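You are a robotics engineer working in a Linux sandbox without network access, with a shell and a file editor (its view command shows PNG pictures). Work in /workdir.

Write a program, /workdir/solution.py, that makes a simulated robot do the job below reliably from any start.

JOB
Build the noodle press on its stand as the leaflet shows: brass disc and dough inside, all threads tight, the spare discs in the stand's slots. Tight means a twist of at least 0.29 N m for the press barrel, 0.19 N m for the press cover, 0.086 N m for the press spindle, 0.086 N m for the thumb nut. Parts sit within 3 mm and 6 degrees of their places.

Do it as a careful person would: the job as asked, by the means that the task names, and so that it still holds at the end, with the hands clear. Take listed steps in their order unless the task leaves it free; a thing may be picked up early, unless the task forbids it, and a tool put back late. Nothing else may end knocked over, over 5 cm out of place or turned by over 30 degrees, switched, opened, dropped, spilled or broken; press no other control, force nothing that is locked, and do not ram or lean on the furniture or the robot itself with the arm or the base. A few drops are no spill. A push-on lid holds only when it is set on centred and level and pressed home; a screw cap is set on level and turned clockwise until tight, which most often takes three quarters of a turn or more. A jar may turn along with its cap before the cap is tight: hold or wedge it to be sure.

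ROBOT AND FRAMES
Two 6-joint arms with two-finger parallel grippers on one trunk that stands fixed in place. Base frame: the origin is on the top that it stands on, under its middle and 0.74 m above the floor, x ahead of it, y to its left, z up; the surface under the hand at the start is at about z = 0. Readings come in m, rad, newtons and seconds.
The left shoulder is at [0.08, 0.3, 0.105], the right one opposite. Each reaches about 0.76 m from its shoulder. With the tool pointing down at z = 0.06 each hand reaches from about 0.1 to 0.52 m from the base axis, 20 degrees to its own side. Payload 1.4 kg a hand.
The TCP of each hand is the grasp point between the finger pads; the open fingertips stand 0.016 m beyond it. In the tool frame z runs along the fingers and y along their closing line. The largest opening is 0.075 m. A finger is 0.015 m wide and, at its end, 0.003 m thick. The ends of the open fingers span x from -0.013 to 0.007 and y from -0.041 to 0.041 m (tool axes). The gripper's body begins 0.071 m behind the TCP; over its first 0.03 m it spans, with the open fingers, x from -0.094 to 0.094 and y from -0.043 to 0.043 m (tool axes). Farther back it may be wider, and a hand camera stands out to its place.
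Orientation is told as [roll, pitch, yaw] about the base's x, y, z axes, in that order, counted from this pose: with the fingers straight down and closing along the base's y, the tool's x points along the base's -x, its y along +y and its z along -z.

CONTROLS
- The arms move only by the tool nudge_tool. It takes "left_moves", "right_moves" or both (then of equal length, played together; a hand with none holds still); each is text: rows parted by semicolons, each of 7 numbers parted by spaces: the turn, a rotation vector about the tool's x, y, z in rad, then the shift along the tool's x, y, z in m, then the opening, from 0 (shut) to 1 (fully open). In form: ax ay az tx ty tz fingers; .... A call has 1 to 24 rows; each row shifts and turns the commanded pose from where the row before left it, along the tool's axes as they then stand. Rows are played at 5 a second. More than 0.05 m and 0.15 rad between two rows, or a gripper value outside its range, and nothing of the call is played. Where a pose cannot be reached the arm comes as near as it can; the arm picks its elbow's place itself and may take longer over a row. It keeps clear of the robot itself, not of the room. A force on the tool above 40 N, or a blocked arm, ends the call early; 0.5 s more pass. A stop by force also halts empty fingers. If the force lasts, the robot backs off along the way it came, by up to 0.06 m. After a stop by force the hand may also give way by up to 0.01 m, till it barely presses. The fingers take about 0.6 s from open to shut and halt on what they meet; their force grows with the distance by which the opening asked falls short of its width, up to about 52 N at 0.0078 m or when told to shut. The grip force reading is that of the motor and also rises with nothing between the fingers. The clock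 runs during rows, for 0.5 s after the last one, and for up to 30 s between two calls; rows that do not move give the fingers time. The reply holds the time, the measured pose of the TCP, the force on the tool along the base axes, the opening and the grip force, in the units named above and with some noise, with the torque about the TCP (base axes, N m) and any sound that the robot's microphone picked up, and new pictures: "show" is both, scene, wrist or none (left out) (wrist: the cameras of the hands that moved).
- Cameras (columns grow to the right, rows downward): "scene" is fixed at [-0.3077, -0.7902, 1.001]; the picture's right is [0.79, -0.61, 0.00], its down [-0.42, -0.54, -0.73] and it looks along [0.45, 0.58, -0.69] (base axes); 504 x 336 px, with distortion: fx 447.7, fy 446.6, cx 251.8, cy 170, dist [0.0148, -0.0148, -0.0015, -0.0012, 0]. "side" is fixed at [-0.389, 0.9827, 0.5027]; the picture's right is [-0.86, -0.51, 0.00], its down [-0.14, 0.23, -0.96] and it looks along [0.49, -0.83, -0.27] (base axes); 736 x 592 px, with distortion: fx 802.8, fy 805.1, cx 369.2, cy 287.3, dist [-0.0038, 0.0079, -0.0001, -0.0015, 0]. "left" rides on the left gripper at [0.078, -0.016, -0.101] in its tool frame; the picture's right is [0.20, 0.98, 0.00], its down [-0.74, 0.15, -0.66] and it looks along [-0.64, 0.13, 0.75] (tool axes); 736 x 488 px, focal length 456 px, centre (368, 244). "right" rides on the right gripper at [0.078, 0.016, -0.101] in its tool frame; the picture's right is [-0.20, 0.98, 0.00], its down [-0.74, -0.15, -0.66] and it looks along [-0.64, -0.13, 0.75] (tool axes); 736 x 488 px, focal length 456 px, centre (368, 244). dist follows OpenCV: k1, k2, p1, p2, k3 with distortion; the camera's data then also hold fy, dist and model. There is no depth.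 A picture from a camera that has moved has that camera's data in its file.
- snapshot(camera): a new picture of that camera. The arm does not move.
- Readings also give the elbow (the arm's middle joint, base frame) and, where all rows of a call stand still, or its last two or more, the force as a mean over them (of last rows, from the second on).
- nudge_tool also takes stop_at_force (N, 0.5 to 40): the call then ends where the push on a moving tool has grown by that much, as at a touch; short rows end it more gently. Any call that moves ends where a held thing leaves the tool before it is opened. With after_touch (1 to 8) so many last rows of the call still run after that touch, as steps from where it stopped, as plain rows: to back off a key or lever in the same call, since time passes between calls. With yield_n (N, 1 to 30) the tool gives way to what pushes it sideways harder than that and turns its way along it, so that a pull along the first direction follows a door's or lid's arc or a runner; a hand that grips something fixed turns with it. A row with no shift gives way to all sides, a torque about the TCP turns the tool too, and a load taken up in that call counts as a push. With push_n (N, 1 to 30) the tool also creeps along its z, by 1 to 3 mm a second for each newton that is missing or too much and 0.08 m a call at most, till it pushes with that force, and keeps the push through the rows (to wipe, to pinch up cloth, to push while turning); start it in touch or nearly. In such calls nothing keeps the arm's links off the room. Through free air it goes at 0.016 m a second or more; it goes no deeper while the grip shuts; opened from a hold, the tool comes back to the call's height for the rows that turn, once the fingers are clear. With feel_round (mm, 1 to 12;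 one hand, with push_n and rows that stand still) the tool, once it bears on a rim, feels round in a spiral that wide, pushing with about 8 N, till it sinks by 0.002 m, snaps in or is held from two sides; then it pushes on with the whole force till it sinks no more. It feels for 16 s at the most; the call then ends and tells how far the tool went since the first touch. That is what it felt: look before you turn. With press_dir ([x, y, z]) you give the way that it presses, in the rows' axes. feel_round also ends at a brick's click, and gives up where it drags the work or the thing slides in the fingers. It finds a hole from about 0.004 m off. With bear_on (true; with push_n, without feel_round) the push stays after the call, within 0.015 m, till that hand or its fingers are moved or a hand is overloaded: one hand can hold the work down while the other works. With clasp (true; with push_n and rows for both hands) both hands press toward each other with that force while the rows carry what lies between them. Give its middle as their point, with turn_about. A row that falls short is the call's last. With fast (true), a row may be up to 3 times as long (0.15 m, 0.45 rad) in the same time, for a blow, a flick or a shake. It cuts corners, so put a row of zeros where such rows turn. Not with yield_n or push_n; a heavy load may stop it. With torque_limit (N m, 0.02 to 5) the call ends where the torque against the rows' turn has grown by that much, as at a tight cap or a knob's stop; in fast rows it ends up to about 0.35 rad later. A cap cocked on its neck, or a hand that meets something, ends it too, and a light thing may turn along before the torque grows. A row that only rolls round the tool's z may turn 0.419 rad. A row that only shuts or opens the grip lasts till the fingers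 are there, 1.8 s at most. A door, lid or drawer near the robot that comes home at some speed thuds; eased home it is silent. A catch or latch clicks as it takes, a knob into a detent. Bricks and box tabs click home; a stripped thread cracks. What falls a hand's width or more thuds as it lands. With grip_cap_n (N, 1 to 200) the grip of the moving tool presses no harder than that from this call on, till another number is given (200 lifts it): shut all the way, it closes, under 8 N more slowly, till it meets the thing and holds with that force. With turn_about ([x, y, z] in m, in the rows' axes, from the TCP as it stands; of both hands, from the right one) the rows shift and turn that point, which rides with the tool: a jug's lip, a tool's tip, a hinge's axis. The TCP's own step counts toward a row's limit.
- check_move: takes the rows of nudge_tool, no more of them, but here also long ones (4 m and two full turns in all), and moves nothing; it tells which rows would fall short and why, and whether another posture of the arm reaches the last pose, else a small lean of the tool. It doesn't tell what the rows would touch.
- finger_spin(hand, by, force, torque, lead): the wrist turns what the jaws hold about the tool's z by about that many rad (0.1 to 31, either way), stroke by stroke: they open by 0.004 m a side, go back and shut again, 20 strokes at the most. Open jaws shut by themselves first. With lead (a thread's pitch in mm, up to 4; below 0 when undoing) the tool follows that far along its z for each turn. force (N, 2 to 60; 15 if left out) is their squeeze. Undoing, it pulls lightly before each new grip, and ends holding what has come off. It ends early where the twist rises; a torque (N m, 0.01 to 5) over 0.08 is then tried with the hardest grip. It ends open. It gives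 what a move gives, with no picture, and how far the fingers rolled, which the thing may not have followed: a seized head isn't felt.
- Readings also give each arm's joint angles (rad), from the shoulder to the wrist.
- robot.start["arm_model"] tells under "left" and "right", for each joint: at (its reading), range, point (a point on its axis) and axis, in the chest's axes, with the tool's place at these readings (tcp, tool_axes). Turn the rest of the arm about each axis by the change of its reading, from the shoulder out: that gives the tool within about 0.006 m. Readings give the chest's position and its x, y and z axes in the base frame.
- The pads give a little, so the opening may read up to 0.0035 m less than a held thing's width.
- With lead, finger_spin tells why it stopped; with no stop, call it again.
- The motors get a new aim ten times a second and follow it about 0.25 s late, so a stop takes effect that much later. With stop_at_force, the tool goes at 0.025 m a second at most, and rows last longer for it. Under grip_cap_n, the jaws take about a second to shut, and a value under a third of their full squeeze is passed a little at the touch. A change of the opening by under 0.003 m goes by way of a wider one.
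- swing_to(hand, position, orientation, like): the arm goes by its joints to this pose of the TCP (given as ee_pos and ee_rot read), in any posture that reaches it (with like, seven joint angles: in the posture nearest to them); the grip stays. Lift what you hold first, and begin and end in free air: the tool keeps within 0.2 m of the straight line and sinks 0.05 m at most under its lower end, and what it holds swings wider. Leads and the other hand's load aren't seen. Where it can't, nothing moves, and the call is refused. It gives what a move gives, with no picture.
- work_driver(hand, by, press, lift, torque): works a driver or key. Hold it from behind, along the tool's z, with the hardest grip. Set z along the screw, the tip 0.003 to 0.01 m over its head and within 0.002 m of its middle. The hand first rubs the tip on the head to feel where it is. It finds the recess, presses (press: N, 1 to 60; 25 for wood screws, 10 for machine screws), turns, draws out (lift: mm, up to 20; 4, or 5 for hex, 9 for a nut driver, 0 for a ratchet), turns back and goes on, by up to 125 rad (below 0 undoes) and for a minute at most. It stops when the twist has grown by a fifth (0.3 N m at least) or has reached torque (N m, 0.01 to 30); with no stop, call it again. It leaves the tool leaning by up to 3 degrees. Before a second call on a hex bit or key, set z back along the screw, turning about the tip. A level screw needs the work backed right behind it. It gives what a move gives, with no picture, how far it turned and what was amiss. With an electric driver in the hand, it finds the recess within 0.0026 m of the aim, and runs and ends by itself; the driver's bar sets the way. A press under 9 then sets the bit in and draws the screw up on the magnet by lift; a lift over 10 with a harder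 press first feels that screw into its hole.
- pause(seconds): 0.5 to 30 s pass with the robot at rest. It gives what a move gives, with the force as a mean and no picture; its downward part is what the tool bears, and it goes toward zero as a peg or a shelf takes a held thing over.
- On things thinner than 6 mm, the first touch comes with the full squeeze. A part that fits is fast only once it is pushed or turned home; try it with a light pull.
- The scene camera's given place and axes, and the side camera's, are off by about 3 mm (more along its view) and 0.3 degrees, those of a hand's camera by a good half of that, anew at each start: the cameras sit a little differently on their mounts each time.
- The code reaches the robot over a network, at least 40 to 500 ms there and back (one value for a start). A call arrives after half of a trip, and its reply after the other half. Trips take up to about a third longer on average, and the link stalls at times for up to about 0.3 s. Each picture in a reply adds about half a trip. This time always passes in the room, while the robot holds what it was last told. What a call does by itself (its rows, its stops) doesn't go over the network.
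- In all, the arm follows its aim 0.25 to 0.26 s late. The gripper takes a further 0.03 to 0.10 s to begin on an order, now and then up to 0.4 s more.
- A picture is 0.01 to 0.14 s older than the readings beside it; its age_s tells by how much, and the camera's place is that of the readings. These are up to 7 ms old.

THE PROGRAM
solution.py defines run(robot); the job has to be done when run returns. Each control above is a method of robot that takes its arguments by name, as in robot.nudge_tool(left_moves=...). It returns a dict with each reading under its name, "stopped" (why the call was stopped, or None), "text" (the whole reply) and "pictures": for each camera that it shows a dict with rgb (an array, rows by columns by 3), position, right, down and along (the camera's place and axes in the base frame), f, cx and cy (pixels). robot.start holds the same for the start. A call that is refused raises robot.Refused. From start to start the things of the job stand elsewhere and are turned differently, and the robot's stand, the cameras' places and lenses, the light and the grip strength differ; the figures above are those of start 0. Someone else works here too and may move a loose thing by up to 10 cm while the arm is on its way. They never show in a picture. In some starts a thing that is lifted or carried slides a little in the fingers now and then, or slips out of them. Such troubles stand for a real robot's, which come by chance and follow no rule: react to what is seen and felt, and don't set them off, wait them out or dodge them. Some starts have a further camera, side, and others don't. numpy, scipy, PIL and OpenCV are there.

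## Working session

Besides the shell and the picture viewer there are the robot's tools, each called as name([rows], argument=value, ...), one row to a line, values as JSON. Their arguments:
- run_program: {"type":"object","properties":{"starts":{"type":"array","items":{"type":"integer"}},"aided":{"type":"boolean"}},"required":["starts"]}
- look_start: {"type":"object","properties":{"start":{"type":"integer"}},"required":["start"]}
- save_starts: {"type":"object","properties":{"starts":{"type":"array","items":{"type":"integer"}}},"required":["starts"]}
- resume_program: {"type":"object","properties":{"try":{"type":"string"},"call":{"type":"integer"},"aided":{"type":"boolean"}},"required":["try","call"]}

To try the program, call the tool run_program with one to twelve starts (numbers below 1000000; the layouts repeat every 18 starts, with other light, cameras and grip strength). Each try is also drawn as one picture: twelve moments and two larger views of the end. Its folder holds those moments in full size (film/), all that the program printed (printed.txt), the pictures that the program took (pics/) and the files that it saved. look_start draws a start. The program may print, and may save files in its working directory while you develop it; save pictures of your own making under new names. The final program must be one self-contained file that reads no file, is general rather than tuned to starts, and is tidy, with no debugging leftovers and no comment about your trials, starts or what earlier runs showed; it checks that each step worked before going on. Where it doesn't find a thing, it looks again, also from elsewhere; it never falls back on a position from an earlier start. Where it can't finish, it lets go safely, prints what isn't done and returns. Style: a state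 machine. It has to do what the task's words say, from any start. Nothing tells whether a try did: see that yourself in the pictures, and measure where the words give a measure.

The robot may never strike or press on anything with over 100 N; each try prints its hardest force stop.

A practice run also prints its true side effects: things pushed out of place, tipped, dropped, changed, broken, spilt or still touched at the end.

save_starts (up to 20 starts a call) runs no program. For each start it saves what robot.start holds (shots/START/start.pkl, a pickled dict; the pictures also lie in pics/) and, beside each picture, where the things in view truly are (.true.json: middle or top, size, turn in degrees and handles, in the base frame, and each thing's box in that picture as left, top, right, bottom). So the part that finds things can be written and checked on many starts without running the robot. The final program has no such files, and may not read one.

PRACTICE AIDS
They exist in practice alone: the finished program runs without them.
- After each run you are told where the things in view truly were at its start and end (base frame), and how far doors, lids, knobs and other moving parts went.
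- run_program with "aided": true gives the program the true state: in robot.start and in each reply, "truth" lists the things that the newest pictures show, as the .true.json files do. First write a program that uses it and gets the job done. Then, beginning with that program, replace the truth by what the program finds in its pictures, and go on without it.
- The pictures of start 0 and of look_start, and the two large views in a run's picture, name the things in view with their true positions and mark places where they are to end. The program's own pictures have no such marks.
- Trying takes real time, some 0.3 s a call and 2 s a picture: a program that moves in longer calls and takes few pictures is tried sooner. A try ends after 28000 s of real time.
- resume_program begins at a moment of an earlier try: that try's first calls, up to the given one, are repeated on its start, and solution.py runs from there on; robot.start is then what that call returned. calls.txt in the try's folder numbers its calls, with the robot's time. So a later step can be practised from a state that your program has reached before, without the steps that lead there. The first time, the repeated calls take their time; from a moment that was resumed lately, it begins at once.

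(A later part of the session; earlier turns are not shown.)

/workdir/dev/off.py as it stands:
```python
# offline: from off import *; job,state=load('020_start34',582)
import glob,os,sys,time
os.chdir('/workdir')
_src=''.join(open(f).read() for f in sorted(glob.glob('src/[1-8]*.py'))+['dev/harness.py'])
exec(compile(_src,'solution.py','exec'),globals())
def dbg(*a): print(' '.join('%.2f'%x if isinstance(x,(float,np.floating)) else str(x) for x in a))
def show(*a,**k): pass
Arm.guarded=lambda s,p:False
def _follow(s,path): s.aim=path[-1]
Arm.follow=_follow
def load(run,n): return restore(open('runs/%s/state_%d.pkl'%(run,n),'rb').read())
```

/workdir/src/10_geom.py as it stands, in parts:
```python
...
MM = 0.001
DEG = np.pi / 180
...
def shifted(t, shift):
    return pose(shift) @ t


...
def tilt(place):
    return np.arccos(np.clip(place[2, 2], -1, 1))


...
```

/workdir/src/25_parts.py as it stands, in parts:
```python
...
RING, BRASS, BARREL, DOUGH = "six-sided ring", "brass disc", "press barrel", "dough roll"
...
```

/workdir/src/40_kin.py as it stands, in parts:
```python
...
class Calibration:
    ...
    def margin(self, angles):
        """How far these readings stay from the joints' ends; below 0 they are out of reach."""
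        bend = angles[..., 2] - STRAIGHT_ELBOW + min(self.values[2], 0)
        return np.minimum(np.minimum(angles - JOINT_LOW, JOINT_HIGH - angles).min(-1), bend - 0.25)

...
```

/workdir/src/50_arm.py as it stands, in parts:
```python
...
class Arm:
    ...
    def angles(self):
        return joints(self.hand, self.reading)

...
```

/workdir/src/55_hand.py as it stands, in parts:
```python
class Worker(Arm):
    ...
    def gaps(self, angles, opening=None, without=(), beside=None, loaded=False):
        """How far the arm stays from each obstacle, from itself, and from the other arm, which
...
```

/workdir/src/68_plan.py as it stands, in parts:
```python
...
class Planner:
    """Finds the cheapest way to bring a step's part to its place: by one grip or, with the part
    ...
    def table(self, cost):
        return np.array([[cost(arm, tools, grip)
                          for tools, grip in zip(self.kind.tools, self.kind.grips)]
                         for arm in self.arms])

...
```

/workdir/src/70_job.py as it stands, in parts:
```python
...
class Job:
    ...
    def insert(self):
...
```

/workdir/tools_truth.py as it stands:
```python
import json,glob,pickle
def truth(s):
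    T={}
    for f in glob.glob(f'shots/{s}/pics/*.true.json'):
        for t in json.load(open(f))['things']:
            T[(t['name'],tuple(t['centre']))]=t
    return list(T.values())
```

run_program(starts=[19,47,31,34,28,27,21,35,18,26,20,33], aided=true)

```text
start 19: the program ran to its end; ended at 476 s after 261 calls; force stops 0; side effects: none; picture: runs/021_start19/film.png
truly, at the start (base frame, m): six-sided ring middle [0.268, 0.303, 0.02], turned -175.0 degrees; brass disc middle [0.35, 0.215, 0.021], turned -90.0 degrees; steel disc middle [0.251, 0.02, 0.035], turned -180.0 degrees; copper disc middle [0.251, 0.08, 0.035], turned 180.0 degrees; black disc middle [0.251, 0.05, 0.035], turned 180.0 degrees; dough roll middle [0.422, 0.393, 0.028], turned -56.0 degrees; piston middle [0.154, 0.2, 0.012], turned -20.0 degrees; cross handle middle [0.295, -0.205, 0.025], turned 0.0 degrees; press barrel middle [0.287, 0.378, 0.043], turned -86.0 degrees; press cover middle [0.153, -0.073, 0.013], turned 166.0 degrees; press spindle middle [0.425, -0.205, 0.064], turned -90.0 degrees; thumb nut middle [0.273, -0.043, 0.022], turned 153.0 degrees; egg pakoda middle [0.368, 0.521, 0.025], turned 160.0 degrees; egg pakoda middle [0.444, 0.521, 0.025], turned -60.0 degrees; bamboo parts board middle [0.34, 0.05, 0.02], turned -90.0 degrees; red chutney pot middle [0.528, 0.521, 0.026], turned -90.0 degrees
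truly, at the end (base frame, m): six-sided ring middle [0.268, 0.303, 0.02], turned -175.0 degrees; brass disc middle [0.35, 0.215, 0.021], turned -90.0 degrees; steel disc middle [0.381, 0.009, 0.061], turned 0.0 degrees; copper disc middle [0.381, -0.022, 0.061], turned 0.0 degrees; black disc middle [0.381, -0.052, 0.061], turned 0.0 degrees; dough roll middle [0.404, 0.294, 0.04], turned -78.0 degrees; piston middle [0.154, 0.2, 0.012], turned -20.0 degrees; cross handle middle [0.295, -0.205, 0.025], turned 0.0 degrees; press barrel middle [0.404, 0.41, 0.043], turned -86.0 degrees; press cover middle [0.153, -0.073, 0.013], turned 166.0 degrees; press spindle middle [0.425, -0.205, 0.064], turned -90.0 degrees; thumb nut middle [0.273, -0.043, 0.022], turned 153.0 degrees; egg pakoda middle [0.368, 0.521, 0.025], turned 160.0 degrees; egg pakoda middle [0.444, 0.521, 0.025], turned -60.0 degrees; bamboo parts board middle [0.34, 0.05, 0.02], turned -90.0 degrees; press stand middle [0.38, 0.03, 0.031], turned -90.0 degrees
The press is built.

start 47: the simulator could not run this start; take another

start 31: the program ran to its end; ended at 548 s after 256 calls; force stops 0; side effects: none; picture: runs/021_start31/film.png
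truly, at the start (base frame, m): six-sided ring middle [0.335, 0.144, 0.02], turned -41.0 degrees; brass disc middle [0.35, 0.065, 0.021], turned -90.0 degrees; steel disc middle [0.251, -0.13, 0.035], turned 180.0 degrees; copper disc middle [0.251, -0.07, 0.035], turned 180.0 degrees; black disc middle [0.251, -0.1, 0.035], turned 180.0 degrees; dough roll middle [0.231, -0.03, 0.04], turned 37.0 degrees; piston middle [0.227, 0.151, 0.024], turned -64.0 degrees; cross handle middle [0.295, -0.355, 0.025], turned 0.0 degrees; press barrel middle [0.155, 0.08, 0.043], turned -75.0 degrees; press cover middle [0.413, -0.298, 0.025], turned 10.0 degrees; press spindle middle [0.425, -0.355, 0.064], turned -90.0 degrees; thumb nut middle [0.433, -0.416, 0.01], turned -61.0 degrees; egg pakoda middle [0.368, 0.371, 0.025], turned 160.0 degrees; egg pakoda middle [0.444, 0.371, 0.025], turned -60.0 degrees; platter middle [0.45, 0.41, 0.006], turned -90.0 degrees; red chutney pot middle [0.528, 0.371, 0.026], turned -90.0 degrees
truly, at the end (base frame, m): six-sided ring middle [0.335, 0.144, 0.02], turned -41.0 degrees; brass disc middle [0.35, 0.065, 0.021], turned -90.0 degrees; steel disc middle [0.381, -0.142, 0.061], turned 179.0 degrees; copper disc middle [0.38, -0.172, 0.061], turned -180.0 degrees; black disc middle [0.381, -0.201, 0.061], turned -3.0 degrees; dough roll middle [0.133, -0.056, 0.028], turned 45.0 degrees; piston middle [0.227, 0.151, 0.024], turned -64.0 degrees; cross handle middle [0.295, -0.355, 0.025], turned 0.0 degrees; press barrel middle [0.155, 0.08, 0.043], turned -75.0 degrees; press cover middle [0.272, 0.006, 0.025], turned 133.0 degrees; press spindle middle [0.425, -0.355, 0.064], turned -90.0 degrees; thumb nut middle [0.433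, -0.416, 0.01], turned -61.0 degrees; egg pakoda middle [0.368, 0.371, 0.025], turned 160.0 degrees; egg pakoda middle [0.444, 0.371, 0.025], turned -60.0 degrees; egg pakoda middle [0.368, 0.449, 0.025], turned 90.0 degrees; press stand middle [0.38, -0.12, 0.031], turned -90.0 degrees
The press is built.

start 34: the program ran to its end; ended at 469 s after 262 calls; force stops 0; side effects: none; picture: runs/021_start34/film.png
truly, at the start (base frame, m): six-sided ring middle [0.253, -0.227, 0.02], turned -47.0 degrees; brass disc middle [0.35, 0.065, 0.021], turned -90.0 degrees; steel disc middle [0.251, -0.13, 0.035], turned -180.0 degrees; copper disc middle [0.251, -0.07, 0.035], turned -180.0 degrees; black disc middle [0.251, -0.1, 0.035], turned -180.0 degrees; dough roll middle [0.449, 0.037, 0.04], turned 120.0 degrees; piston middle [0.166, 0.13, 0.012], turned -61.0 degrees; cross handle middle [0.295, -0.355, 0.025], turned 0.0 degrees; press barrel middle [0.433, 0.117, 0.055], turned -134.0 degrees; press cover middle [0.155, -0.09, 0.013], turned -95.0 degrees; press spindle middle [0.425, -0.355, 0.064], turned -90.0 degrees; thumb nut middle [0.458, -0.293, 0.022], turned -110.0 degrees; egg pakoda middle [0.368, 0.371, 0.025], turned 160.0 degrees; egg pakoda middle [0.444, 0.371, 0.025], turned -60.0 degrees; platter middle [0.45, 0.41, 0.006], turned -90.0 degrees; red chutney pot middle [0.528, 0.371, 0.026], turned -90.0 degrees
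truly, at the end (base frame, m): six-sided ring middle [0.253, -0.227, 0.02], turned -47.0 degrees; brass disc middle [0.35, 0.065, 0.021], turned -90.0 degrees; steel disc middle [0.381, -0.142, 0.061], turned 179.0 degrees; copper disc middle [0.381, -0.169, 0.061], turned -101.0 degrees; black disc middle [0.381, -0.201, 0.061], turned -160.0 degrees; dough roll middle [0.145, 0.025, 0.028], turned 160.0 degrees; piston middle [0.33, -0.286, 0.024], turned -139.0 degrees; cross handle middle [0.295, -0.355, 0.025], turned 0.0 degrees; press barrel middle [0.365, 0.149, 0.055], turned -140.0 degrees; press cover middle [0.155, -0.09, 0.013], turned -95.0 degrees; press spindle middle [0.425, -0.355, 0.064], turned -90.0 degrees; thumb nut middle [0.458, -0.293, 0.022], turned -110.0 degrees; egg pakoda middle [0.368, 0.371, 0.025], turned 160.0 degrees; egg pakoda middle [0.444, 0.371, 0.025], turned -60.0 degrees; egg pakoda middle [0.368, 0.449, 0.025], turned 90.0 degrees; press stand middle [0.38, -0.12, 0.031], turned -90.0 degrees
The press is built.

start 28: the program ran to its end; ended at 544 s after 252 calls; force stops 0; side effects: none; picture: runs/021_start28/film.png
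truly, at the start (base frame, m): six-sided ring middle [0.177, -0.237, 0.008], turned -73.0 degrees; brass disc middle [0.35, 0.015, 0.021], turned -90.0 degrees; steel disc middle [0.251, -0.18, 0.035], turned 180.0 degrees; copper disc middle [0.251, -0.12, 0.035], turned 180.0 degrees; black disc middle [0.251, -0.15, 0.035], turned 180.0 degrees; dough roll middle [0.157, -0.016, 0.028], turned 27.0 degrees; piston middle [0.289, 0.173, 0.012], turned -153.0 degrees; cross handle middle [0.295, -0.405, 0.025], turned 0.0 degrees; press barrel middle [0.177, 0.088, 0.043], turned -25.0 degrees; press cover middle [0.25, -0.011, 0.025], turned -58.0 degrees; press spindle middle [0.425, -0.405, 0.064], turned -90.0 degrees; thumb nut middle [0.398, -0.34, 0.022], turned 141.0 degrees; egg pakoda middle [0.368, 0.321, 0.025], turned 160.0 degrees; egg pakoda middle [0.444, 0.321, 0.025], turned -60.0 degrees; platter middle [0.45, 0.36, 0.006], turned -90.0 degrees; egg pakoda middle [0.368, 0.399, 0.025], turned 90.0 degrees
truly, at the end (base frame, m): six-sided ring middle [0.177, -0.237, 0.008], turned -73.0 degrees; brass disc middle [0.35, 0.015, 0.021], turned -90.0 degrees; steel disc middle [0.381, -0.192, 0.061], turned 0.0 degrees; copper disc middle [0.381, -0.221, 0.061], turned 0.0 degrees; black disc middle [0.38, -0.251, 0.061], turned 0.0 degrees; dough roll middle [0.128, -0.045, 0.028], turned 22.0 degrees; piston middle [0.289, 0.173, 0.012], turned -153.0 degrees; cross handle middle [0.295, -0.405, 0.025], turned 0.0 degrees; press barrel middle [0.325, -0.323, 0.055], turned -105.0 degrees; press cover middle [0.25, -0.011, 0.025], turned -58.0 degrees; press spindle middle [0.425, -0.405, 0.064], turned -90.0 degrees; thumb nut middle [0.398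, -0.34, 0.022], turned 141.0 degrees; egg pakoda middle [0.368, 0.321, 0.025], turned 160.0 degrees; egg pakoda middle [0.368, 0.399, 0.025], turned 90.0 degrees; egg pakoda middle [0.444, 0.321, 0.025], turned -60.0 degrees; press stand middle [0.38, -0.17, 0.031], turned -90.0 degrees
The press is built.

start 27: the simulator could not run this start; take another

start 21: the simulator could not run this start; take another

start 35: the program did not end by itself; ended at 77 s after 84 calls; force stops 0; side effects: none; picture: runs/021_start35/film.png
truly, at the start (base frame, m): six-sided ring middle [0.273, 0.001, 0.02], turned -177.0 degrees; brass disc middle [0.35, 0.065, 0.021], turned -90.0 degrees; steel disc middle [0.251, -0.13, 0.035], turned 180.0 degrees; copper disc middle [0.251, -0.07, 0.035], turned 180.0 degrees; black disc middle [0.251, -0.1, 0.035], turned 180.0 degrees; dough roll middle [0.521, 0.151, 0.028], turned -145.0 degrees; piston middle [0.472, 0.225, 0.012], turned 25.0 degrees; cross handle middle [0.295, -0.355, 0.025], turned 0.0 degrees; press barrel middle [0.165, 0.004, 0.043], turned -126.0 degrees; press cover middle [0.331, -0.441, 0.013], turned 84.0 degrees; press spindle middle [0.425, -0.355, 0.064], turned -90.0 degrees; thumb nut middle [0.25, -0.413, 0.015], turned 164.0 degrees; egg pakoda middle [0.368, 0.371, 0.025], turned 160.0 degrees; egg pakoda middle [0.444, 0.371, 0.025], turned -60.0 degrees; platter middle [0.45, 0.41, 0.006], turned -90.0 degrees; red chutney pot middle [0.528, 0.371, 0.026], turned -90.0 degrees
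truly, at the end (base frame, m): six-sided ring middle [0.273, 0.001, 0.02], turned -177.0 degrees; brass disc middle [0.35, 0.065, 0.021], turned -90.0 degrees; steel disc middle [0.251, -0.13, 0.035], turned 180.0 degrees; copper disc middle [0.251, -0.07, 0.035], turned 180.0 degrees; black disc middle [0.251, -0.1, 0.035], turned 180.0 degrees; dough roll middle [0.521, 0.151, 0.028], turned -145.0 degrees; piston middle [0.472, 0.225, 0.012], turned 25.0 degrees; cross handle middle [0.295, -0.355, 0.025], turned 0.0 degrees; press barrel middle [0.165, 0.004, 0.043], turned -126.0 degrees; press cover middle [0.331, -0.441, 0.013], turned 84.0 degrees; press spindle middle [0.425, -0.355, 0.064], turned -90.0 degrees; thumb nut middle [0.25, -0.413, 0.015], turned 164.0 degrees; egg pakoda middle [0.368, 0.371, 0.025], turned 160.0 degrees; press stand middle [0.38, -0.12, 0.031], turned -90.0 degrees; egg pakoda middle [0.444, 0.371, 0.025], turned -60.0 degrees; egg pakoda middle [0.368, 0.449, 0.025], turned 90.0 degrees
Setback in pick: no hand can take the dough roll
Setback in pick: no hand can take the dough roll

start 18: the program ran to its end; ended at 447 s after 254 calls; force stops 0; side effects: none; picture: runs/021_start18/film.png
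truly, at the start (base frame, m): six-sided ring middle [0.361, 0.138, 0.02], turned 96.0 degrees; brass disc middle [0.3, 0.065, 0.021], turned -90.0 degrees; steel disc middle [0.201, -0.13, 0.035], turned 180.0 degrees; copper disc middle [0.201, -0.07, 0.035], turned 180.0 degrees; black disc middle [0.201, -0.1, 0.035], turned 180.0 degrees; dough roll middle [0.164, -0.029, 0.04], turned 9.0 degrees; piston middle [0.335, 0.242, 0.012], turned -42.0 degrees; cross handle middle [0.245, -0.355, 0.025], turned 0.0 degrees; press barrel middle [0.232, 0.253, 0.043], turned 74.0 degrees; press cover middle [0.147, -0.206, 0.021], turned -12.0 degrees; press spindle middle [0.375, -0.355, 0.064], turned -90.0 degrees; thumb nut middle [0.206, -0.308, 0.022], turned 70.0 degrees; egg pakoda middle [0.394, 0.371, 0.025], turned -60.0 degrees; red chutney pot middle [0.478, 0.371, 0.026], turned -90.0 degrees; egg pakoda middle [0.318, 0.371, 0.025], turned 160.0 degrees; platter middle [0.4, 0.41, 0.006], turned -90.0 degrees
truly, at the end (base frame, m): six-sided ring middle [0.361, 0.138, 0.02], turned 96.0 degrees; brass disc middle [0.3, 0.065, 0.021], turned -90.0 degrees; steel disc middle [0.331, -0.142, 0.061], turned 0.0 degrees; copper disc middle [0.331, -0.171, 0.061], turned 0.0 degrees; black disc middle [0.331, -0.202, 0.061], turned 0.0 degrees; dough roll middle [0.323, -0.286, 0.04], turned -53.0 degrees; piston middle [0.335, 0.242, 0.012], turned -42.0 degrees; cross handle middle [0.245, -0.355, 0.025], turned 0.0 degrees; press barrel middle [0.232, 0.253, 0.043], turned 74.0 degrees; press cover middle [0.206, -0.01, 0.025], turned 137.0 degrees; press spindle middle [0.375, -0.355, 0.064], turned -90.0 degrees; thumb nut middle [0.206, -0.308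, 0.022], turned 70.0 degrees; egg pakoda middle [0.318, 0.371, 0.025], turned 160.0 degrees; egg pakoda middle [0.394, 0.371, 0.025], turned -60.0 degrees; egg pakoda middle [0.318, 0.449, 0.025], turned 90.0 degrees; platter middle [0.4, 0.41, 0.006], turned -90.0 degrees
The press is built.

start 26: the program ran to its end; ended at 463 s after 265 calls; force stops 0; side effects: none; picture: runs/021_start26/film.png
truly, at the start (base frame, m): six-sided ring middle [0.407, 0.162, 0.017], turned 145.0 degrees; brass disc middle [0.35, 0.015, 0.021], turned -90.0 degrees; steel disc middle [0.251, -0.18, 0.035], turned -180.0 degrees; copper disc middle [0.251, -0.12, 0.035], turned -180.0 degrees; black disc middle [0.251, -0.15, 0.035], turned -180.0 degrees; dough roll middle [0.302, 0.204, 0.028], turned 4.0 degrees; piston middle [0.16, -0.064, 0.012], turned -142.0 degrees; cross handle middle [0.295, -0.405, 0.025], turned 0.0 degrees; press barrel middle [0.187, 0.186, 0.024], turned 28.0 degrees; press cover middle [0.331, -0.484, 0.013], turned 125.0 degrees; press spindle middle [0.425, -0.405, 0.064], turned -90.0 degrees; thumb nut middle [0.509, -0.435, 0.01], turned 115.0 degrees; egg pakoda middle [0.368, 0.321, 0.025], turned 160.0 degrees; egg pakoda middle [0.444, 0.321, 0.025], turned -60.0 degrees; platter middle [0.45, 0.36, 0.006], turned -90.0 degrees; egg pakoda middle [0.368, 0.399, 0.025], turned 90.0 degrees
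truly, at the end (base frame, m): six-sided ring middle [0.407, 0.162, 0.017], turned 145.0 degrees; brass disc middle [0.35, 0.015, 0.021], turned -90.0 degrees; steel disc middle [0.381, -0.192, 0.061], turned 0.0 degrees; copper disc middle [0.381, -0.222, 0.061], turned 0.0 degrees; black disc middle [0.38, -0.252, 0.061], turned -1.0 degrees; dough roll middle [0.331, -0.344, 0.04], turned -70.0 degrees; piston middle [0.16, -0.064, 0.012], turned -142.0 degrees; cross handle middle [0.295, -0.405, 0.025], turned 0.0 degrees; press barrel middle [0.268, -0.002, 0.055], turned 15.0 degrees; press cover middle [0.331, -0.484, 0.013], turned 125.0 degrees; press spindle middle [0.425, -0.405, 0.064], turned -90.0 degrees; thumb nut middle [0.509, -0.435, 0.01], turned 115.0 degrees; egg pakoda middle [0.368, 0.321, 0.025], turned 160.0 degrees; egg pakoda middle [0.368, 0.399, 0.025], turned 90.0 degrees; press stand middle [0.38, -0.17, 0.031], turned -90.0 degrees; egg pakoda middle [0.444, 0.321, 0.025], turned -60.0 degrees
The press is built.

start 20: the simulator could not run this start; take another

start 33: the program ran to its end; ended at 489 s after 263 calls; force stops 0; side effects: none; picture: runs/021_start33/film.png
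truly, at the start (base frame, m): six-sided ring middle [0.262, 0.015, 0.02], turned -90.0 degrees; brass disc middle [0.35, 0.015, 0.021], turned -90.0 degrees; steel disc middle [0.251, -0.18, 0.035], turned -180.0 degrees; copper disc middle [0.251, -0.12, 0.035], turned -180.0 degrees; black disc middle [0.251, -0.15, 0.035], turned -180.0 degrees; dough roll middle [0.166, -0.06, 0.018], turned -91.0 degrees; piston middle [0.357, 0.186, 0.012], turned 158.0 degrees; cross handle middle [0.295, -0.405, 0.025], turned 0.0 degrees; press barrel middle [0.232, 0.095, 0.055], turned 81.0 degrees; press cover middle [0.177, -0.363, 0.013], turned -34.0 degrees; press spindle middle [0.425, -0.405, 0.064], turned -90.0 degrees; thumb nut middle [0.37, -0.359, 0.022], turned -94.0 degrees; egg pakoda middle [0.368, 0.321, 0.025], turned 160.0 degrees; egg pakoda middle [0.444, 0.321, 0.025], turned -60.0 degrees; platter middle [0.45, 0.36, 0.006], turned -90.0 degrees; egg pakoda middle [0.368, 0.399, 0.025], turned 90.0 degrees
truly, at the end (base frame, m): six-sided ring middle [0.262, 0.015, 0.02], turned -90.0 degrees; brass disc middle [0.35, 0.015, 0.021], turned -90.0 degrees; steel disc middle [0.381, -0.192, 0.061], turned 180.0 degrees; copper disc middle [0.381, -0.223, 0.061], turned 179.0 degrees; black disc middle [0.379, -0.249, 0.061], turned -59.0 degrees; dough roll middle [0.367, 0.092, 0.04], turned 33.0 degrees; piston middle [0.351, 0.183, 0.012], turned 150.0 degrees; cross handle middle [0.295, -0.405, 0.025], turned 0.0 degrees; press barrel middle [0.232, 0.095, 0.055], turned 81.0 degrees; press cover middle [0.09, -0.133, 0.013], turned 11.0 degrees; press spindle middle [0.425, -0.405, 0.064], turned -90.0 degrees; thumb nut middle [0.37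, -0.359, 0.022], turned -94.0 degrees; egg pakoda middle [0.368, 0.321, 0.025], turned 160.0 degrees; egg pakoda middle [0.368, 0.399, 0.025], turned 90.0 degrees; egg pakoda middle [0.444, 0.321, 0.025], turned -60.0 degrees; press stand middle [0.38, -0.17, 0.031], turned -90.0 degrees
The press is built.
```

```bash
cd /workdir; ls runs | grep 021; cat runs/021_start35/printed.txt; grep -v " cal " runs/021_start35/log.txt | cut -c1-200; for s in 19 31 34 28 18 26 33; do echo "--- $s"; grep -h "layout\|grasp\|width .*[0-9] [0-9]\|SETBACK\|delivery\|cpu\|!!" runs/021_start$s/log.txt | grep -v "in hand" | cut -c1-150; done
```

```text
021_start18
021_start19
021_start20
021_start21
021_start26
021_start27
021_start28
021_start31
021_start33
021_start34
021_start35
021_start47
Setback in pick: no hand can take the dough roll
Setback in pick: no hand can take the dough roll
   0     0 == wake None real 0
   0     0 layout 17 (5, 0, 'thumb nut')
  10     9 board [ 0.34 -0.11] 0.23
  10     9 == choose_step None real 13
  10     9 == find dough roll real 13
  84    76 find press barrel 0.53 (array([164.93,  -2.03,  41.73]), np.float64(179.90738697744774))
  84    76 find six-sided ring 0.44 (array([273.07,  -4.94,  19.76]), np.float64(0.16637865216253406))
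  84    76 find press cover 0.44 (array([ 331.05, -446.77,   12.62]), np.float64(1.2041304210334223))
  84    76 find dough roll 0.57 (array([520.04, 144.92,  28.46]), np.float64(0.5236808874931613))
  84    76 find piston 0.54 (array([470.97, 218.93,  12.12]), np.float64(0.373118513356884))
  84    76 find thumb nut 0.38 (array([ 249.69, -419.27,   15.13]), np.float64(33.6334805839511))
  84    76 == pick dough roll real 110
  84    76 SETBACK no hand can take the dough roll
  84    76 == recover dough roll real 118
  84    76 == find dough roll real 118
  84    76 == pick dough roll real 118
  84    76 SETBACK no hand can take the dough roll
  84    76 == recover dough roll real 125
  84    76 == find dough roll real 125
  84    76 == pick dough roll real 125
--- 19
   0     0 layout 1 (4, 0, 'press barrel')
  84   104 grasp left grip 9 pitch 30.82 total 0.35 take 0.32 min 0.10 0.02 relays 0
  94   156 width 30.00 6.00
  95   159   !! MOVED dough roll [0.422, 0.394, 0.028] [0.42, 0.393, 0.058] -57.00 1
  96   159 delivery 0.05 relayed inf
 114   199 grasp left grip 8 pitch 21.85 total 0.22 take 0.19 min 0.09 0.01 relays 0
 122   215 width 45.50 42.00
 123   218   !! MOVED press barrel [0.287, 0.378, 0.043] [0.281, 0.376, 0.075] -86.00 1
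 124   218 delivery 0.03 relayed inf
 154   270 grasp left grip 0 pitch 15.00 total 0.56 take 0.34 min 0.34 0.22 relays 0
 162   287 width 1.70 16.20
 163   289   !! MOVED steel disc [0.251, 0.021, 0.035] [0.25, 0.022, 0.071] 172.00 90
 164   289 delivery 0.25 relayed inf
 187   330 grasp left grip 0 pitch 15.00 total 0.55 take 0.30 min 0.30 0.25 relays 0
 197   350 width 1.70 18.00
 198   352   !! MOVED copper disc [0.251, 0.08, 0.035] [0.25, 0.08, 0.069] -176.00 90
 199   352 delivery 0.29 relayed inf
 225   404 grasp left grip 0 pitch 15.00 total 0.53 take 0.26 min 0.26 0.23 relays 0
 235   425 width 1.70 18.00
 236   427   !! MOVED black disc [0.251, 0.05, 0.035] [0.251, 0.05, 0.07] 171.00 90
 237   427 delivery 0.32 relayed inf
 261   476 real 1338.48 cpu 103.37
--- 31
   0     0 layout 13 (4, 0, 'press cover')
  84   188 grasp right grip 8 pitch 22.27 total 0.35 take 0.24 min 0.06 0.03 relays 0
  92   235 width 31.60 3.70
  93   238   !! MOVED dough roll [0.232, -0.03, 0.04] [0.231, -0.031, 0.074] 37.00 0
  94   238 delivery 0.09 relayed inf
 112   274 grasp right grip 8 pitch 22.49 total 1.59 take 1.55 min 1.47 0.03 relays 0
 120   293 width 54.90 32.60
 121   295   !! MOVED press cover [0.413, -0.298, 0.025] [0.409, -0.298, 0.054] 10.00 1
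 122   295 delivery 0.04 relayed inf
 152   350 grasp right grip 0 pitch 15.00 total 0.42 take 0.28 min 0.28 0.14 relays 0
 160   367 width 1.60 13.70
 161   369   !! MOVED steel disc [0.251, -0.13, 0.035] [0.251, -0.13, 0.068] -175.00 90
 162   369 delivery 0.14 relayed inf
 182   406 grasp right grip 0 pitch 15.00 total 0.46 take 0.32 min 0.32 0.14 relays 0
 192   426 width 1.50 17.60
 193   428   !! MOVED copper disc [0.251, -0.07, 0.035] [0.251, -0.07, 0.068] -171.00 90
 194   428 delivery 0.15 relayed inf
 214   467 grasp right grip 0 pitch 15.00 total 0.36 take 0.24 min 0.24 0.12 relays 0
 224   488 width 1.50 18.50
 225   490   !! MOVED black disc [0.251, -0.1, 0.035] [0.251, -0.1, 0.068] -159.00 89
 226   490 delivery 0.11 relayed inf
 256   548 real 1366.53 cpu 97.69
--- 34
   0     0 layout 16 (5.5, 0, 'piston')
  84   105 grasp right grip 9 pitch 30.08 total 0.32 take 0.29 min 0.14 0.03 relays 0
  92   153 width 30.00 6.80
  93   156   !! MOVED dough roll [0.45, 0.036, 0.04] [0.448, 0.035, 0.067] 120.00 1
  94   156 delivery 0.04 relayed inf
 112   193 grasp right grip 8 pitch 22.76 total 0.32 take 0.26 min 0.19 0.03 relays 0
 120   208 width 12.00 17.60
 121   211   !! MOVED piston [0.166, 0.13, 0.012] [0.167, 0.13, 0.043] -61.00 0
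 122   211 delivery 0.05 relayed inf
 152   263 grasp right grip 0 pitch 15.00 total 0.42 take 0.28 min 0.28 0.14 relays 0
 160   279 width 1.50 16.90
 161   282   !! MOVED steel disc [0.251, -0.13, 0.035] [0.252, -0.13, 0.068] -173.00 90
 162   282 delivery 0.15 relayed inf
 188   327 grasp right grip 0 pitch 15.00 total 0.46 take 0.32 min 0.32 0.14 relays 0
 198   349 width 1.50 17.70
 199   351   !! MOVED copper disc [0.251, -0.07, 0.035] [0.252, -0.069, 0.07] -177.00 90
 200   351 delivery 0.15 relayed inf
 204   360   !! MOVED press barrel [0.433, 0.117, 0.055] [0.365, 0.149, 0.055] -140.00 0
 226   398 grasp right grip 0 pitch 15.00 total 0.36 take 0.24 min 0.24 0.12 relays 0
 236   419 width 1.50 17.10
 237   421   !! MOVED black disc [0.251, -0.1, 0.035] [0.252, -0.099, 0.069] -162.00 89
 238   421 delivery 0.12 relayed inf
 262   468 real 1345.83 cpu 103.55
--- 28
   0     0 layout 10 (2, 0, 'press barrel')
  84   187 grasp right grip 8 pitch 22.21 total 0.20 take 0.17 min 0.03 0.01 relays 0
  92   235 width 34.80 1.60
  93   238   !! MOVED dough roll [0.157, -0.016, 0.028] [0.157, -0.017, 0.059] 26.00 0
  94   238 delivery 0.08 relayed inf
 112   276 grasp right grip 7 pitch 14.82 total 0.12 take 0.10 min 0.06 0.01 relays 0
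 120   292 width 45.60 49.70
 121   294   !! MOVED press barrel [0.177, 0.088, 0.043] [0.176, 0.084, 0.068] -25.00 1
 122   294 delivery 0.02 relayed inf
 152   349 grasp right grip 0 pitch 0.00 total 0.34 take 0.23 min 0.23 0.11 relays 0
 159   363 width 1.60 17.70
 160   366   !! MOVED steel disc [0.251, -0.179, 0.035] [0.251, -0.179, 0.071] 155.00 91
 161   366 delivery 0.13 relayed inf
 181   404 grasp right grip 0 pitch 0.00 total 0.38 take 0.27 min 0.27 0.11 relays 0
 191   425 width 1.60 15.10
 192   427   !! MOVED copper disc [0.251, -0.12, 0.035] [0.252, -0.119, 0.068] -180.00 90
 193   427 delivery 0.12 relayed inf
 213   466 grasp right grip 0 pitch 0.00 total 0.27 take 0.19 min 0.19 0.08 relays 0
 223   488 width 1.60 16.00
 224   490   !! MOVED black disc [0.251, -0.15, 0.035] [0.252, -0.149, 0.068] -168.00 90
 225   490 delivery 0.10 relayed inf
 252   544 real 1352.55 cpu 103.74
--- 18
   0     0 layout 0 (4, 0, 'press cover')
  84   151 grasp right grip 8 pitch 22.15 total 0.26 take 0.21 min 0.07 0.02 relays 0
  92   195 width 31.90 3.30
  93   197   !! MOVED dough roll [0.165, -0.029, 0.04] [0.166, -0.028, 0.072] 10.00 0
  94   197 delivery 0.06 relayed inf
 112   226 grasp right grip 2 pitch 11.23 total 1.73 take 1.23 min 1.23 0.02 relays 0
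 120   239 width 54.50 37.50
 121   241   !! MOVED press cover [0.147, -0.206, 0.021] [0.151, -0.204, 0.053] -14.00 20
 122   241 delivery 0.48 relayed inf
 153   288 grasp right grip 0 pitch 0.00 total 0.47 take 0.31 min 0.31 0.16 relays 0
 161   304 width 1.70 9.70
 162   306   !! MOVED steel disc [0.201, -0.131, 0.035] [0.202, -0.13, 0.067] 177.00 90
 163   306 delivery 0.17 relayed inf
 186   340 grasp right grip 0 pitch 0.00 total 0.50 take 0.35 min 0.35 0.16 relays 0
 196   357 width 1.70 14.40
 197   359   !! MOVED copper disc [0.201, -0.07, 0.035] [0.202, -0.069, 0.069] 179.00 90
 198   359 delivery 0.18 relayed inf
 218   390 grasp right grip 0 pitch 0.00 total 0.40 take 0.26 min 0.26 0.14 relays 0
 228   406 width 1.40 16.10
 229   408   !! MOVED black disc [0.201, -0.101, 0.035] [0.202, -0.1, 0.068] -174.00 90
 230   408 delivery 0.15 relayed inf
 254   447 real 1310.80 cpu 117.11
--- 26
   0     0 layout 8 (3, 0, 'press barrel')
  84   150 grasp right grip 10 pitch 37.07 total 0.35 take 0.34 min 0.03 0.01 relays 0
  92   195 width 32.00 3.20
  93   197   !! MOVED dough roll [0.302, 0.204, 0.028] [0.301, 0.202, 0.054] 4.00 1
  94   197 delivery 0.03 relayed inf
 112   228 grasp left grip 14 pitch 22.22 total 1.08 take 1.04 min 0.79 0.01 relays 0
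 121   242 width 45.20 44.40
 122   244   !! MOVED press barrel [0.186, 0.186, 0.023] [0.192, 0.18, 0.048] 28.00 92
 123   244 delivery 0.04 relayed inf
 153   288 grasp right grip 0 pitch 0.01 total 0.33 take 0.23 min 0.23 0.10 relays 0
 163   304 width 1.70 18.90
 164   306   !! MOVED steel disc [0.251, -0.179, 0.035] [0.252, -0.179, 0.069] 170.00 90
 165   306 delivery 0.12 relayed inf
 191   345 grasp right grip 0 pitch 0.01 total 0.37 take 0.27 min 0.27 0.10 relays 0
 201   362 width 1.70 18.80
 202   364   !! MOVED copper disc [0.251, -0.121, 0.035] [0.252, -0.12, 0.068] 179.00 90
 203   364 delivery 0.11 relayed inf
 223   396 grasp right grip 0 pitch 0.01 total 0.26 take 0.19 min 0.19 0.07 relays 0
 233   414 width 1.70 19.20
 234   416   !! MOVED black disc [0.251, -0.15, 0.035] [0.252, -0.149, 0.07] -176.00 90
 235   416 delivery 0.12 relayed inf
 265   463 real 1324.39 cpu 100.05
--- 33
   0     0 layout 15 (3, 0, 'press cover')
  84    86 grasp left grip 0 pitch 30.36 total 1.92 take 1.33 min 1.33 0.01 relays 0
  94   160 width 31.80 3.20
  95   162   !! MOVED dough roll [0.167, -0.058, 0.019] [0.167, -0.058, 0.051] -91.00 90
  96   162 delivery 0.61 relayed inf
 112   224   !! MOVED piston [0.356, 0.185, 0.012] [0.351, 0.183, 0.012] 150.00 0
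 114   227 grasp right grip 4 pitch 9.90 total 3.89 take 2.52 min 2.52 0.01 relays 0
 124   256 width 54.60 40.80
 125   258   !! MOVED press cover [0.177, -0.363, 0.013] [0.183, -0.364, 0.044] -34.00 1
 126   258 delivery 1.27 relayed inf
 156   311 grasp right grip 0 pitch 15.00 total 0.34 take 0.24 min 0.24 0.10 relays 0
 164   325 width 1.60 12.90
 165   327   !! MOVED steel disc [0.251, -0.179, 0.035] [0.252, -0.18, 0.069] -172.00 90
 166   327 delivery 0.11 relayed inf
 183   354 grasp right grip 0 pitch 15.00 total 0.38 take 0.28 min 0.28 0.10 relays 0
 193   372 width 1.60 10.70
 194   374   !! MOVED copper disc [0.251, -0.121, 0.035] [0.25, -0.121, 0.068] -173.00 90
 195   374 delivery 0.10 relayed inf
 221   417 grasp right grip 0 pitch 15.00 total 0.28 take 0.20 min 0.20 0.08 relays 0
 231   435 width 1.60 17.70
 232   437   !! MOVED black disc [0.251, -0.15, 0.035] [0.253, -0.151, 0.07] -178.00 90
 233   437 delivery 0.09 relayed inf
 263   489 real 1273.94 cpu 84.36
```

```bash
cd /workdir && for s in 47 27 21 20; do echo "--- $s"; ls runs/021_start$s | wc -l; ls runs/021_start$s/pics | tail -1; tail -2 runs/021_start$s/log.txt; done 2>&1 | cut -c1-150; grep "== \(pick\|carry\|aim\|insert\|check\|finish\)" runs/021_start19/log.txt; cat > /tmp/a.py <<'EOF'
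import sys; sys.path.insert(0,'/workdir/dev')
from off import *
import resource
job,state=load('021_start35',84)
room=job.room
room.places[RING]=room.stand; room.places[BARREL]=shifted(room.stand,5.3*MM*Z)
p=Planner(room,job.arms,job.step)
print(job.step.name,p.table(partial(p.taking,room.places[DOUGH])).min(-1))
print(resource.getrusage(0).ru_maxrss/1e3)
arm=job.arms[0]
for g,tools in zip(p.kind.grips,p.kind.tools):
    a=arm.calibration.angles(room.places[DOUGH]@tools); ok=arm.calibration.margin(a)>0.05
    if ok.any():
        gp=arm.gaps(a[ok],g.opening,[DOUGH]); i=gp.min(1).argmax(); print(tilt(g.tool)/DEG,gp[i]/MM)
print([n for n in room.places])
EOF
python3 /tmp/a.py
```

```text
--- 47
6
097_right.png
  84    76 find press barrel 0.53 (array([331.94, 190.62,  53.66]), np.float64(179.94195600807384))
  84    76 find six-sided ring 0.48 (array([162.  ,  -0.67,   7.34]), np.float64(0.4290862482543908))
--- 27
6
097_right.png
  84    84 find press barrel 0.52 (array([314.26, 238.43,  42.47]), np.float64(0.18318974915265493))
  84    84 find six-sided ring 0.48 (array([220.24, 206.19,  20.54]), np.float64(0.5299257812637631))
--- 21
6
102_right.png
  84   110 find press barrel 0.48 (array([361.44, 196.28,  54.42]), np.float64(0.11296635899715554))
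  84   110 find six-sided ring 0.46 (array([127.5 , -99.32,  13.59]), np.float64(13.066739551173924))
--- 20
6
100_right.png
  84   107 find press cover 0.50 (array([ 157.97, -125.14,   12.45]), np.float64(0.10049113730115006))
  84   107 find dough roll 0.57 (array([161.72,  37.21,  18.38]), np.float64(89.95303072452688))
  84   104 == pick dough roll real 874
  96   159 == carry dough roll real 919
  98   164 == aim dough roll real 926
 114   199 == pick press barrel real 971
 124   218 == carry press barrel real 992
 126   223 == aim press barrel real 997
 154   270 == pick steel disc real 1059
 164   289 == carry steel disc real 1078
 166   293 == aim steel disc real 1082
 178   312 == insert steel disc real 1109
 185   330 == check steel disc real 1132
 187   330 == pick copper disc real 1136
 199   352 == carry copper disc real 1155
 201   357 == aim copper disc real 1159
 216   385 == insert copper disc real 1200
 223   404 == check copper disc real 1230
 225   404 == pick black disc real 1233
 237   427 == carry black disc real 1257
 239   432 == aim black disc real 1263
 248   446 == insert black disc real 1294
 255   465 == check black disc real 1327
 257   465 == finish None real 1332
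dough roll [[inf inf inf inf inf inf inf inf inf inf inf inf inf inf inf]
 [inf inf inf inf inf inf inf inf inf inf inf inf inf inf inf]]
87.704
120.00000000000001 [-17.64  23.06  33.59 278.79 286.7  160.58 141.17 124.98  25.44  32.99 374.86  48.14 392.77 175.31 153.75 -26.97 -10.9  225.51 194.48 220.42]
135.0 [  6.23  40.67  36.15 300.71 315.13 195.22 176.71 161.01  46.1   75.03 405.24  49.03 423.84 181.54 153.17 -26.48  17.89 222.43 194.85 228.22]
150.0 [ 33.47  46.67  49.27 336.14 352.9  236.68 216.14 197.82  87.01  92.1  446.57  49.76 466.27 193.15 152.82 -27.44  36.26 220.11 193.31 251.67]
160.00000000000003 [ 34.78  59.1   64.72 361.62 376.32 252.77 230.47 207.94 112.01 108.56 468.71  48.77 486.21 203.47 152.74 -28.07  36.29 219.05 190.73 269.78]
170.00000000000003 [ 34.5   74.76  82.16 382.06 385.09 265.19 241.47 219.19 126.49 120.32 478.66  47.79 496.5  216.17 152.8  -28.68  36.28 218.06 186.47 288.16]
180.0 [ 34.08  91.54 100.18 392.04 396.4  279.13 255.68 233.64 137.42 135.32 491.51  46.86 509.8  232.12 144.62 -29.24  36.21 216.62 179.91 303.85]
165.0 [ 33.38 119.09 138.3  411.64 417.74 309.13 291.16 275.19 158.36 161.12 515.58  67.88 534.55 250.74 110.52 -31.14  36.71 191.02 173.19 330.03]
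157.99999999999997 [ 50.46 127.79  89.43 441.82 444.14 266.94 241.56 217.25 150.1  158.21 524.94  49.54 525.73 232.55 146.63 -23.74  36.99 208.27 183.62 328.79]
150.0 [ 51.14 125.36  70.61 439.53 442.66 257.71 231.54 206.31 148.38 151.22 519.64  50.08 519.   222.6  146.89 -13.4   37.16 232.02 203.66 327.94]
143.0 [ 50.66 122.05  54.17 437.77 441.27 251.42 224.67 198.75 147.5  145.2  515.84  50.55 514.23 216.76 146.82 -12.83  37.26 230.83 221.62 324.8 ]
135.0 [ 33.85 115.84  36.19 436.08 439.63 246.48 219.26 192.78 146.96 142.44 512.56  50.23 510.22 212.33 145.15 -12.13  37.34 228.63 228.26 314.36]
128.0 [ 15.92 112.79  22.69 434.86 438.21 244.28 216.84 190.08 146.75 140.42 510.71  49.71 508.06 209.71 142.76 -11.49  27.58 225.87 229.8  308.62]
120.00000000000001 [ -4.81 112.22  13.82 433.74 436.68 244.26 216.81 190.05 147.28 138.31 509.82  47.16 507.23 207.33 139.78 -10.73   6.85 221.39 228.47 302.36]
111.99999999999999 [  4.64 140.64 105.94 473.99 468.27 320.95 295.79 271.55 197.08 175.29 563.67  30.77 575.28 235.54  74.66 -23.8  -13.85 213.31 222.24 382.01]
['brass disc', 'press spindle', 'cross handle', 'steel disc', 'black disc', 'copper disc', 'press barrel', 'six-sided ring', 'press cover', 'dough roll', 'piston', 'thumb nut']
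```

```bash
cd /workdir && free -m; cat /sys/fs/cgroup/memory.max /sys/fs/cgroup/memory.peak 2>/dev/null; cat /sys/fs/cgroup/memory.events 2>/dev/null; python3 - <<'EOF'
import tools_truth,numpy as np
for s in range(18):
    T={t['name']:t for t in tools_truth.truth(s)}
    b=np.array(T['brass disc']['centre'][:2])-[.01,.165]
    l=T.get('noodle press leaflet')
    print(s,b.round(3),l and ((np.array(l['centre'][:2])-b).round(3),l['yaw'],l['tilt'],l.get('size'),l['foot_top_z']), [(n[-6:],(np.array(T[n]['centre'][:2])-b).round(3).tolist()) for n in('six-sided ring','press barrel','dough roll','piston','press cover','thumb nut') if n in T and T[n]['centre'][0]-b[0]>0.1])
EOF
du -sh runs; df -h /workdir | tail -1
```

```text
               total        used        free      shared  buff/cache   available
Mem:            3984         352        3426          13         430        3631
Swap:              0           0           0
0 [ 0.29 -0.1 ] None []
1 [0.34 0.05] None []
2 [ 0.34 -0.05] None []
3 [0.29 0.  ] None [('mb nut', [0.124, 0.043])]
4 [ 0.34 -0.05] None [('barrel', [0.154, 0.259]), ('mb nut', [0.109, -0.322])]
5 [0.34 0.  ] None [(' cover', [0.159, -0.271])]
6 [0.34 0.05] (array([0.256, 0.089]), -87.0, 0, [0.42, 0.193, 0.265], [0.0, 0.265]) [('barrel', [0.16, 0.356])]
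7 [ 0.34 -0.05] None [(' cover', [0.147, -0.301]), ('mb nut', [0.125, -0.135])]
8 [ 0.34 -0.15] None [('mb nut', [0.169, -0.285])]
9 [ 0.29 -0.1 ] None [('mb nut', [0.105, -0.333])]
10 [ 0.34 -0.15] None []
11 [ 0.34 -0.05] None []
12 [0.29 0.  ] None [(' cover', [0.145, -0.32])]
13 [ 0.34 -0.1 ] None []
14 [ 0.34 -0.05] None [(' cover', [0.106, -0.338])]
15 [ 0.34 -0.15] None []
16 [ 0.34 -0.1 ] None [('h roll', [0.109, 0.137]), ('mb nut', [0.118, -0.193])]
17 [ 0.34 -0.1 ] None [('h roll', [0.181, 0.251]), ('piston', [0.132, 0.325])]
2.0G	runs
/dev/vda        252G  3.4G   78G   5% /
```

```bash
cd /workdir && ls shots/17/pics; python3 -c "
import cv2,numpy as np,glob
ims=[cv2.resize(cv2.imread(glob.glob('shots/%d/pics/*scene.png'%s)[0])[20:220,130:430],None,fx=2,fy=2,interpolation=cv2.INTER_CUBIC) for s in (17,6,4,7)]
cv2.imwrite('v/a.png',np.vstack([np.hstack(ims[:2]),np.hstack(ims[2:])]))"
```

```text
000_left.json
000_left.png
000_left.true.json
000_right.json
000_right.png
000_right.true.json
000_scene.json
000_scene.png
000_scene.true.json
000_side.json
000_side.png
000_side.true.json
```

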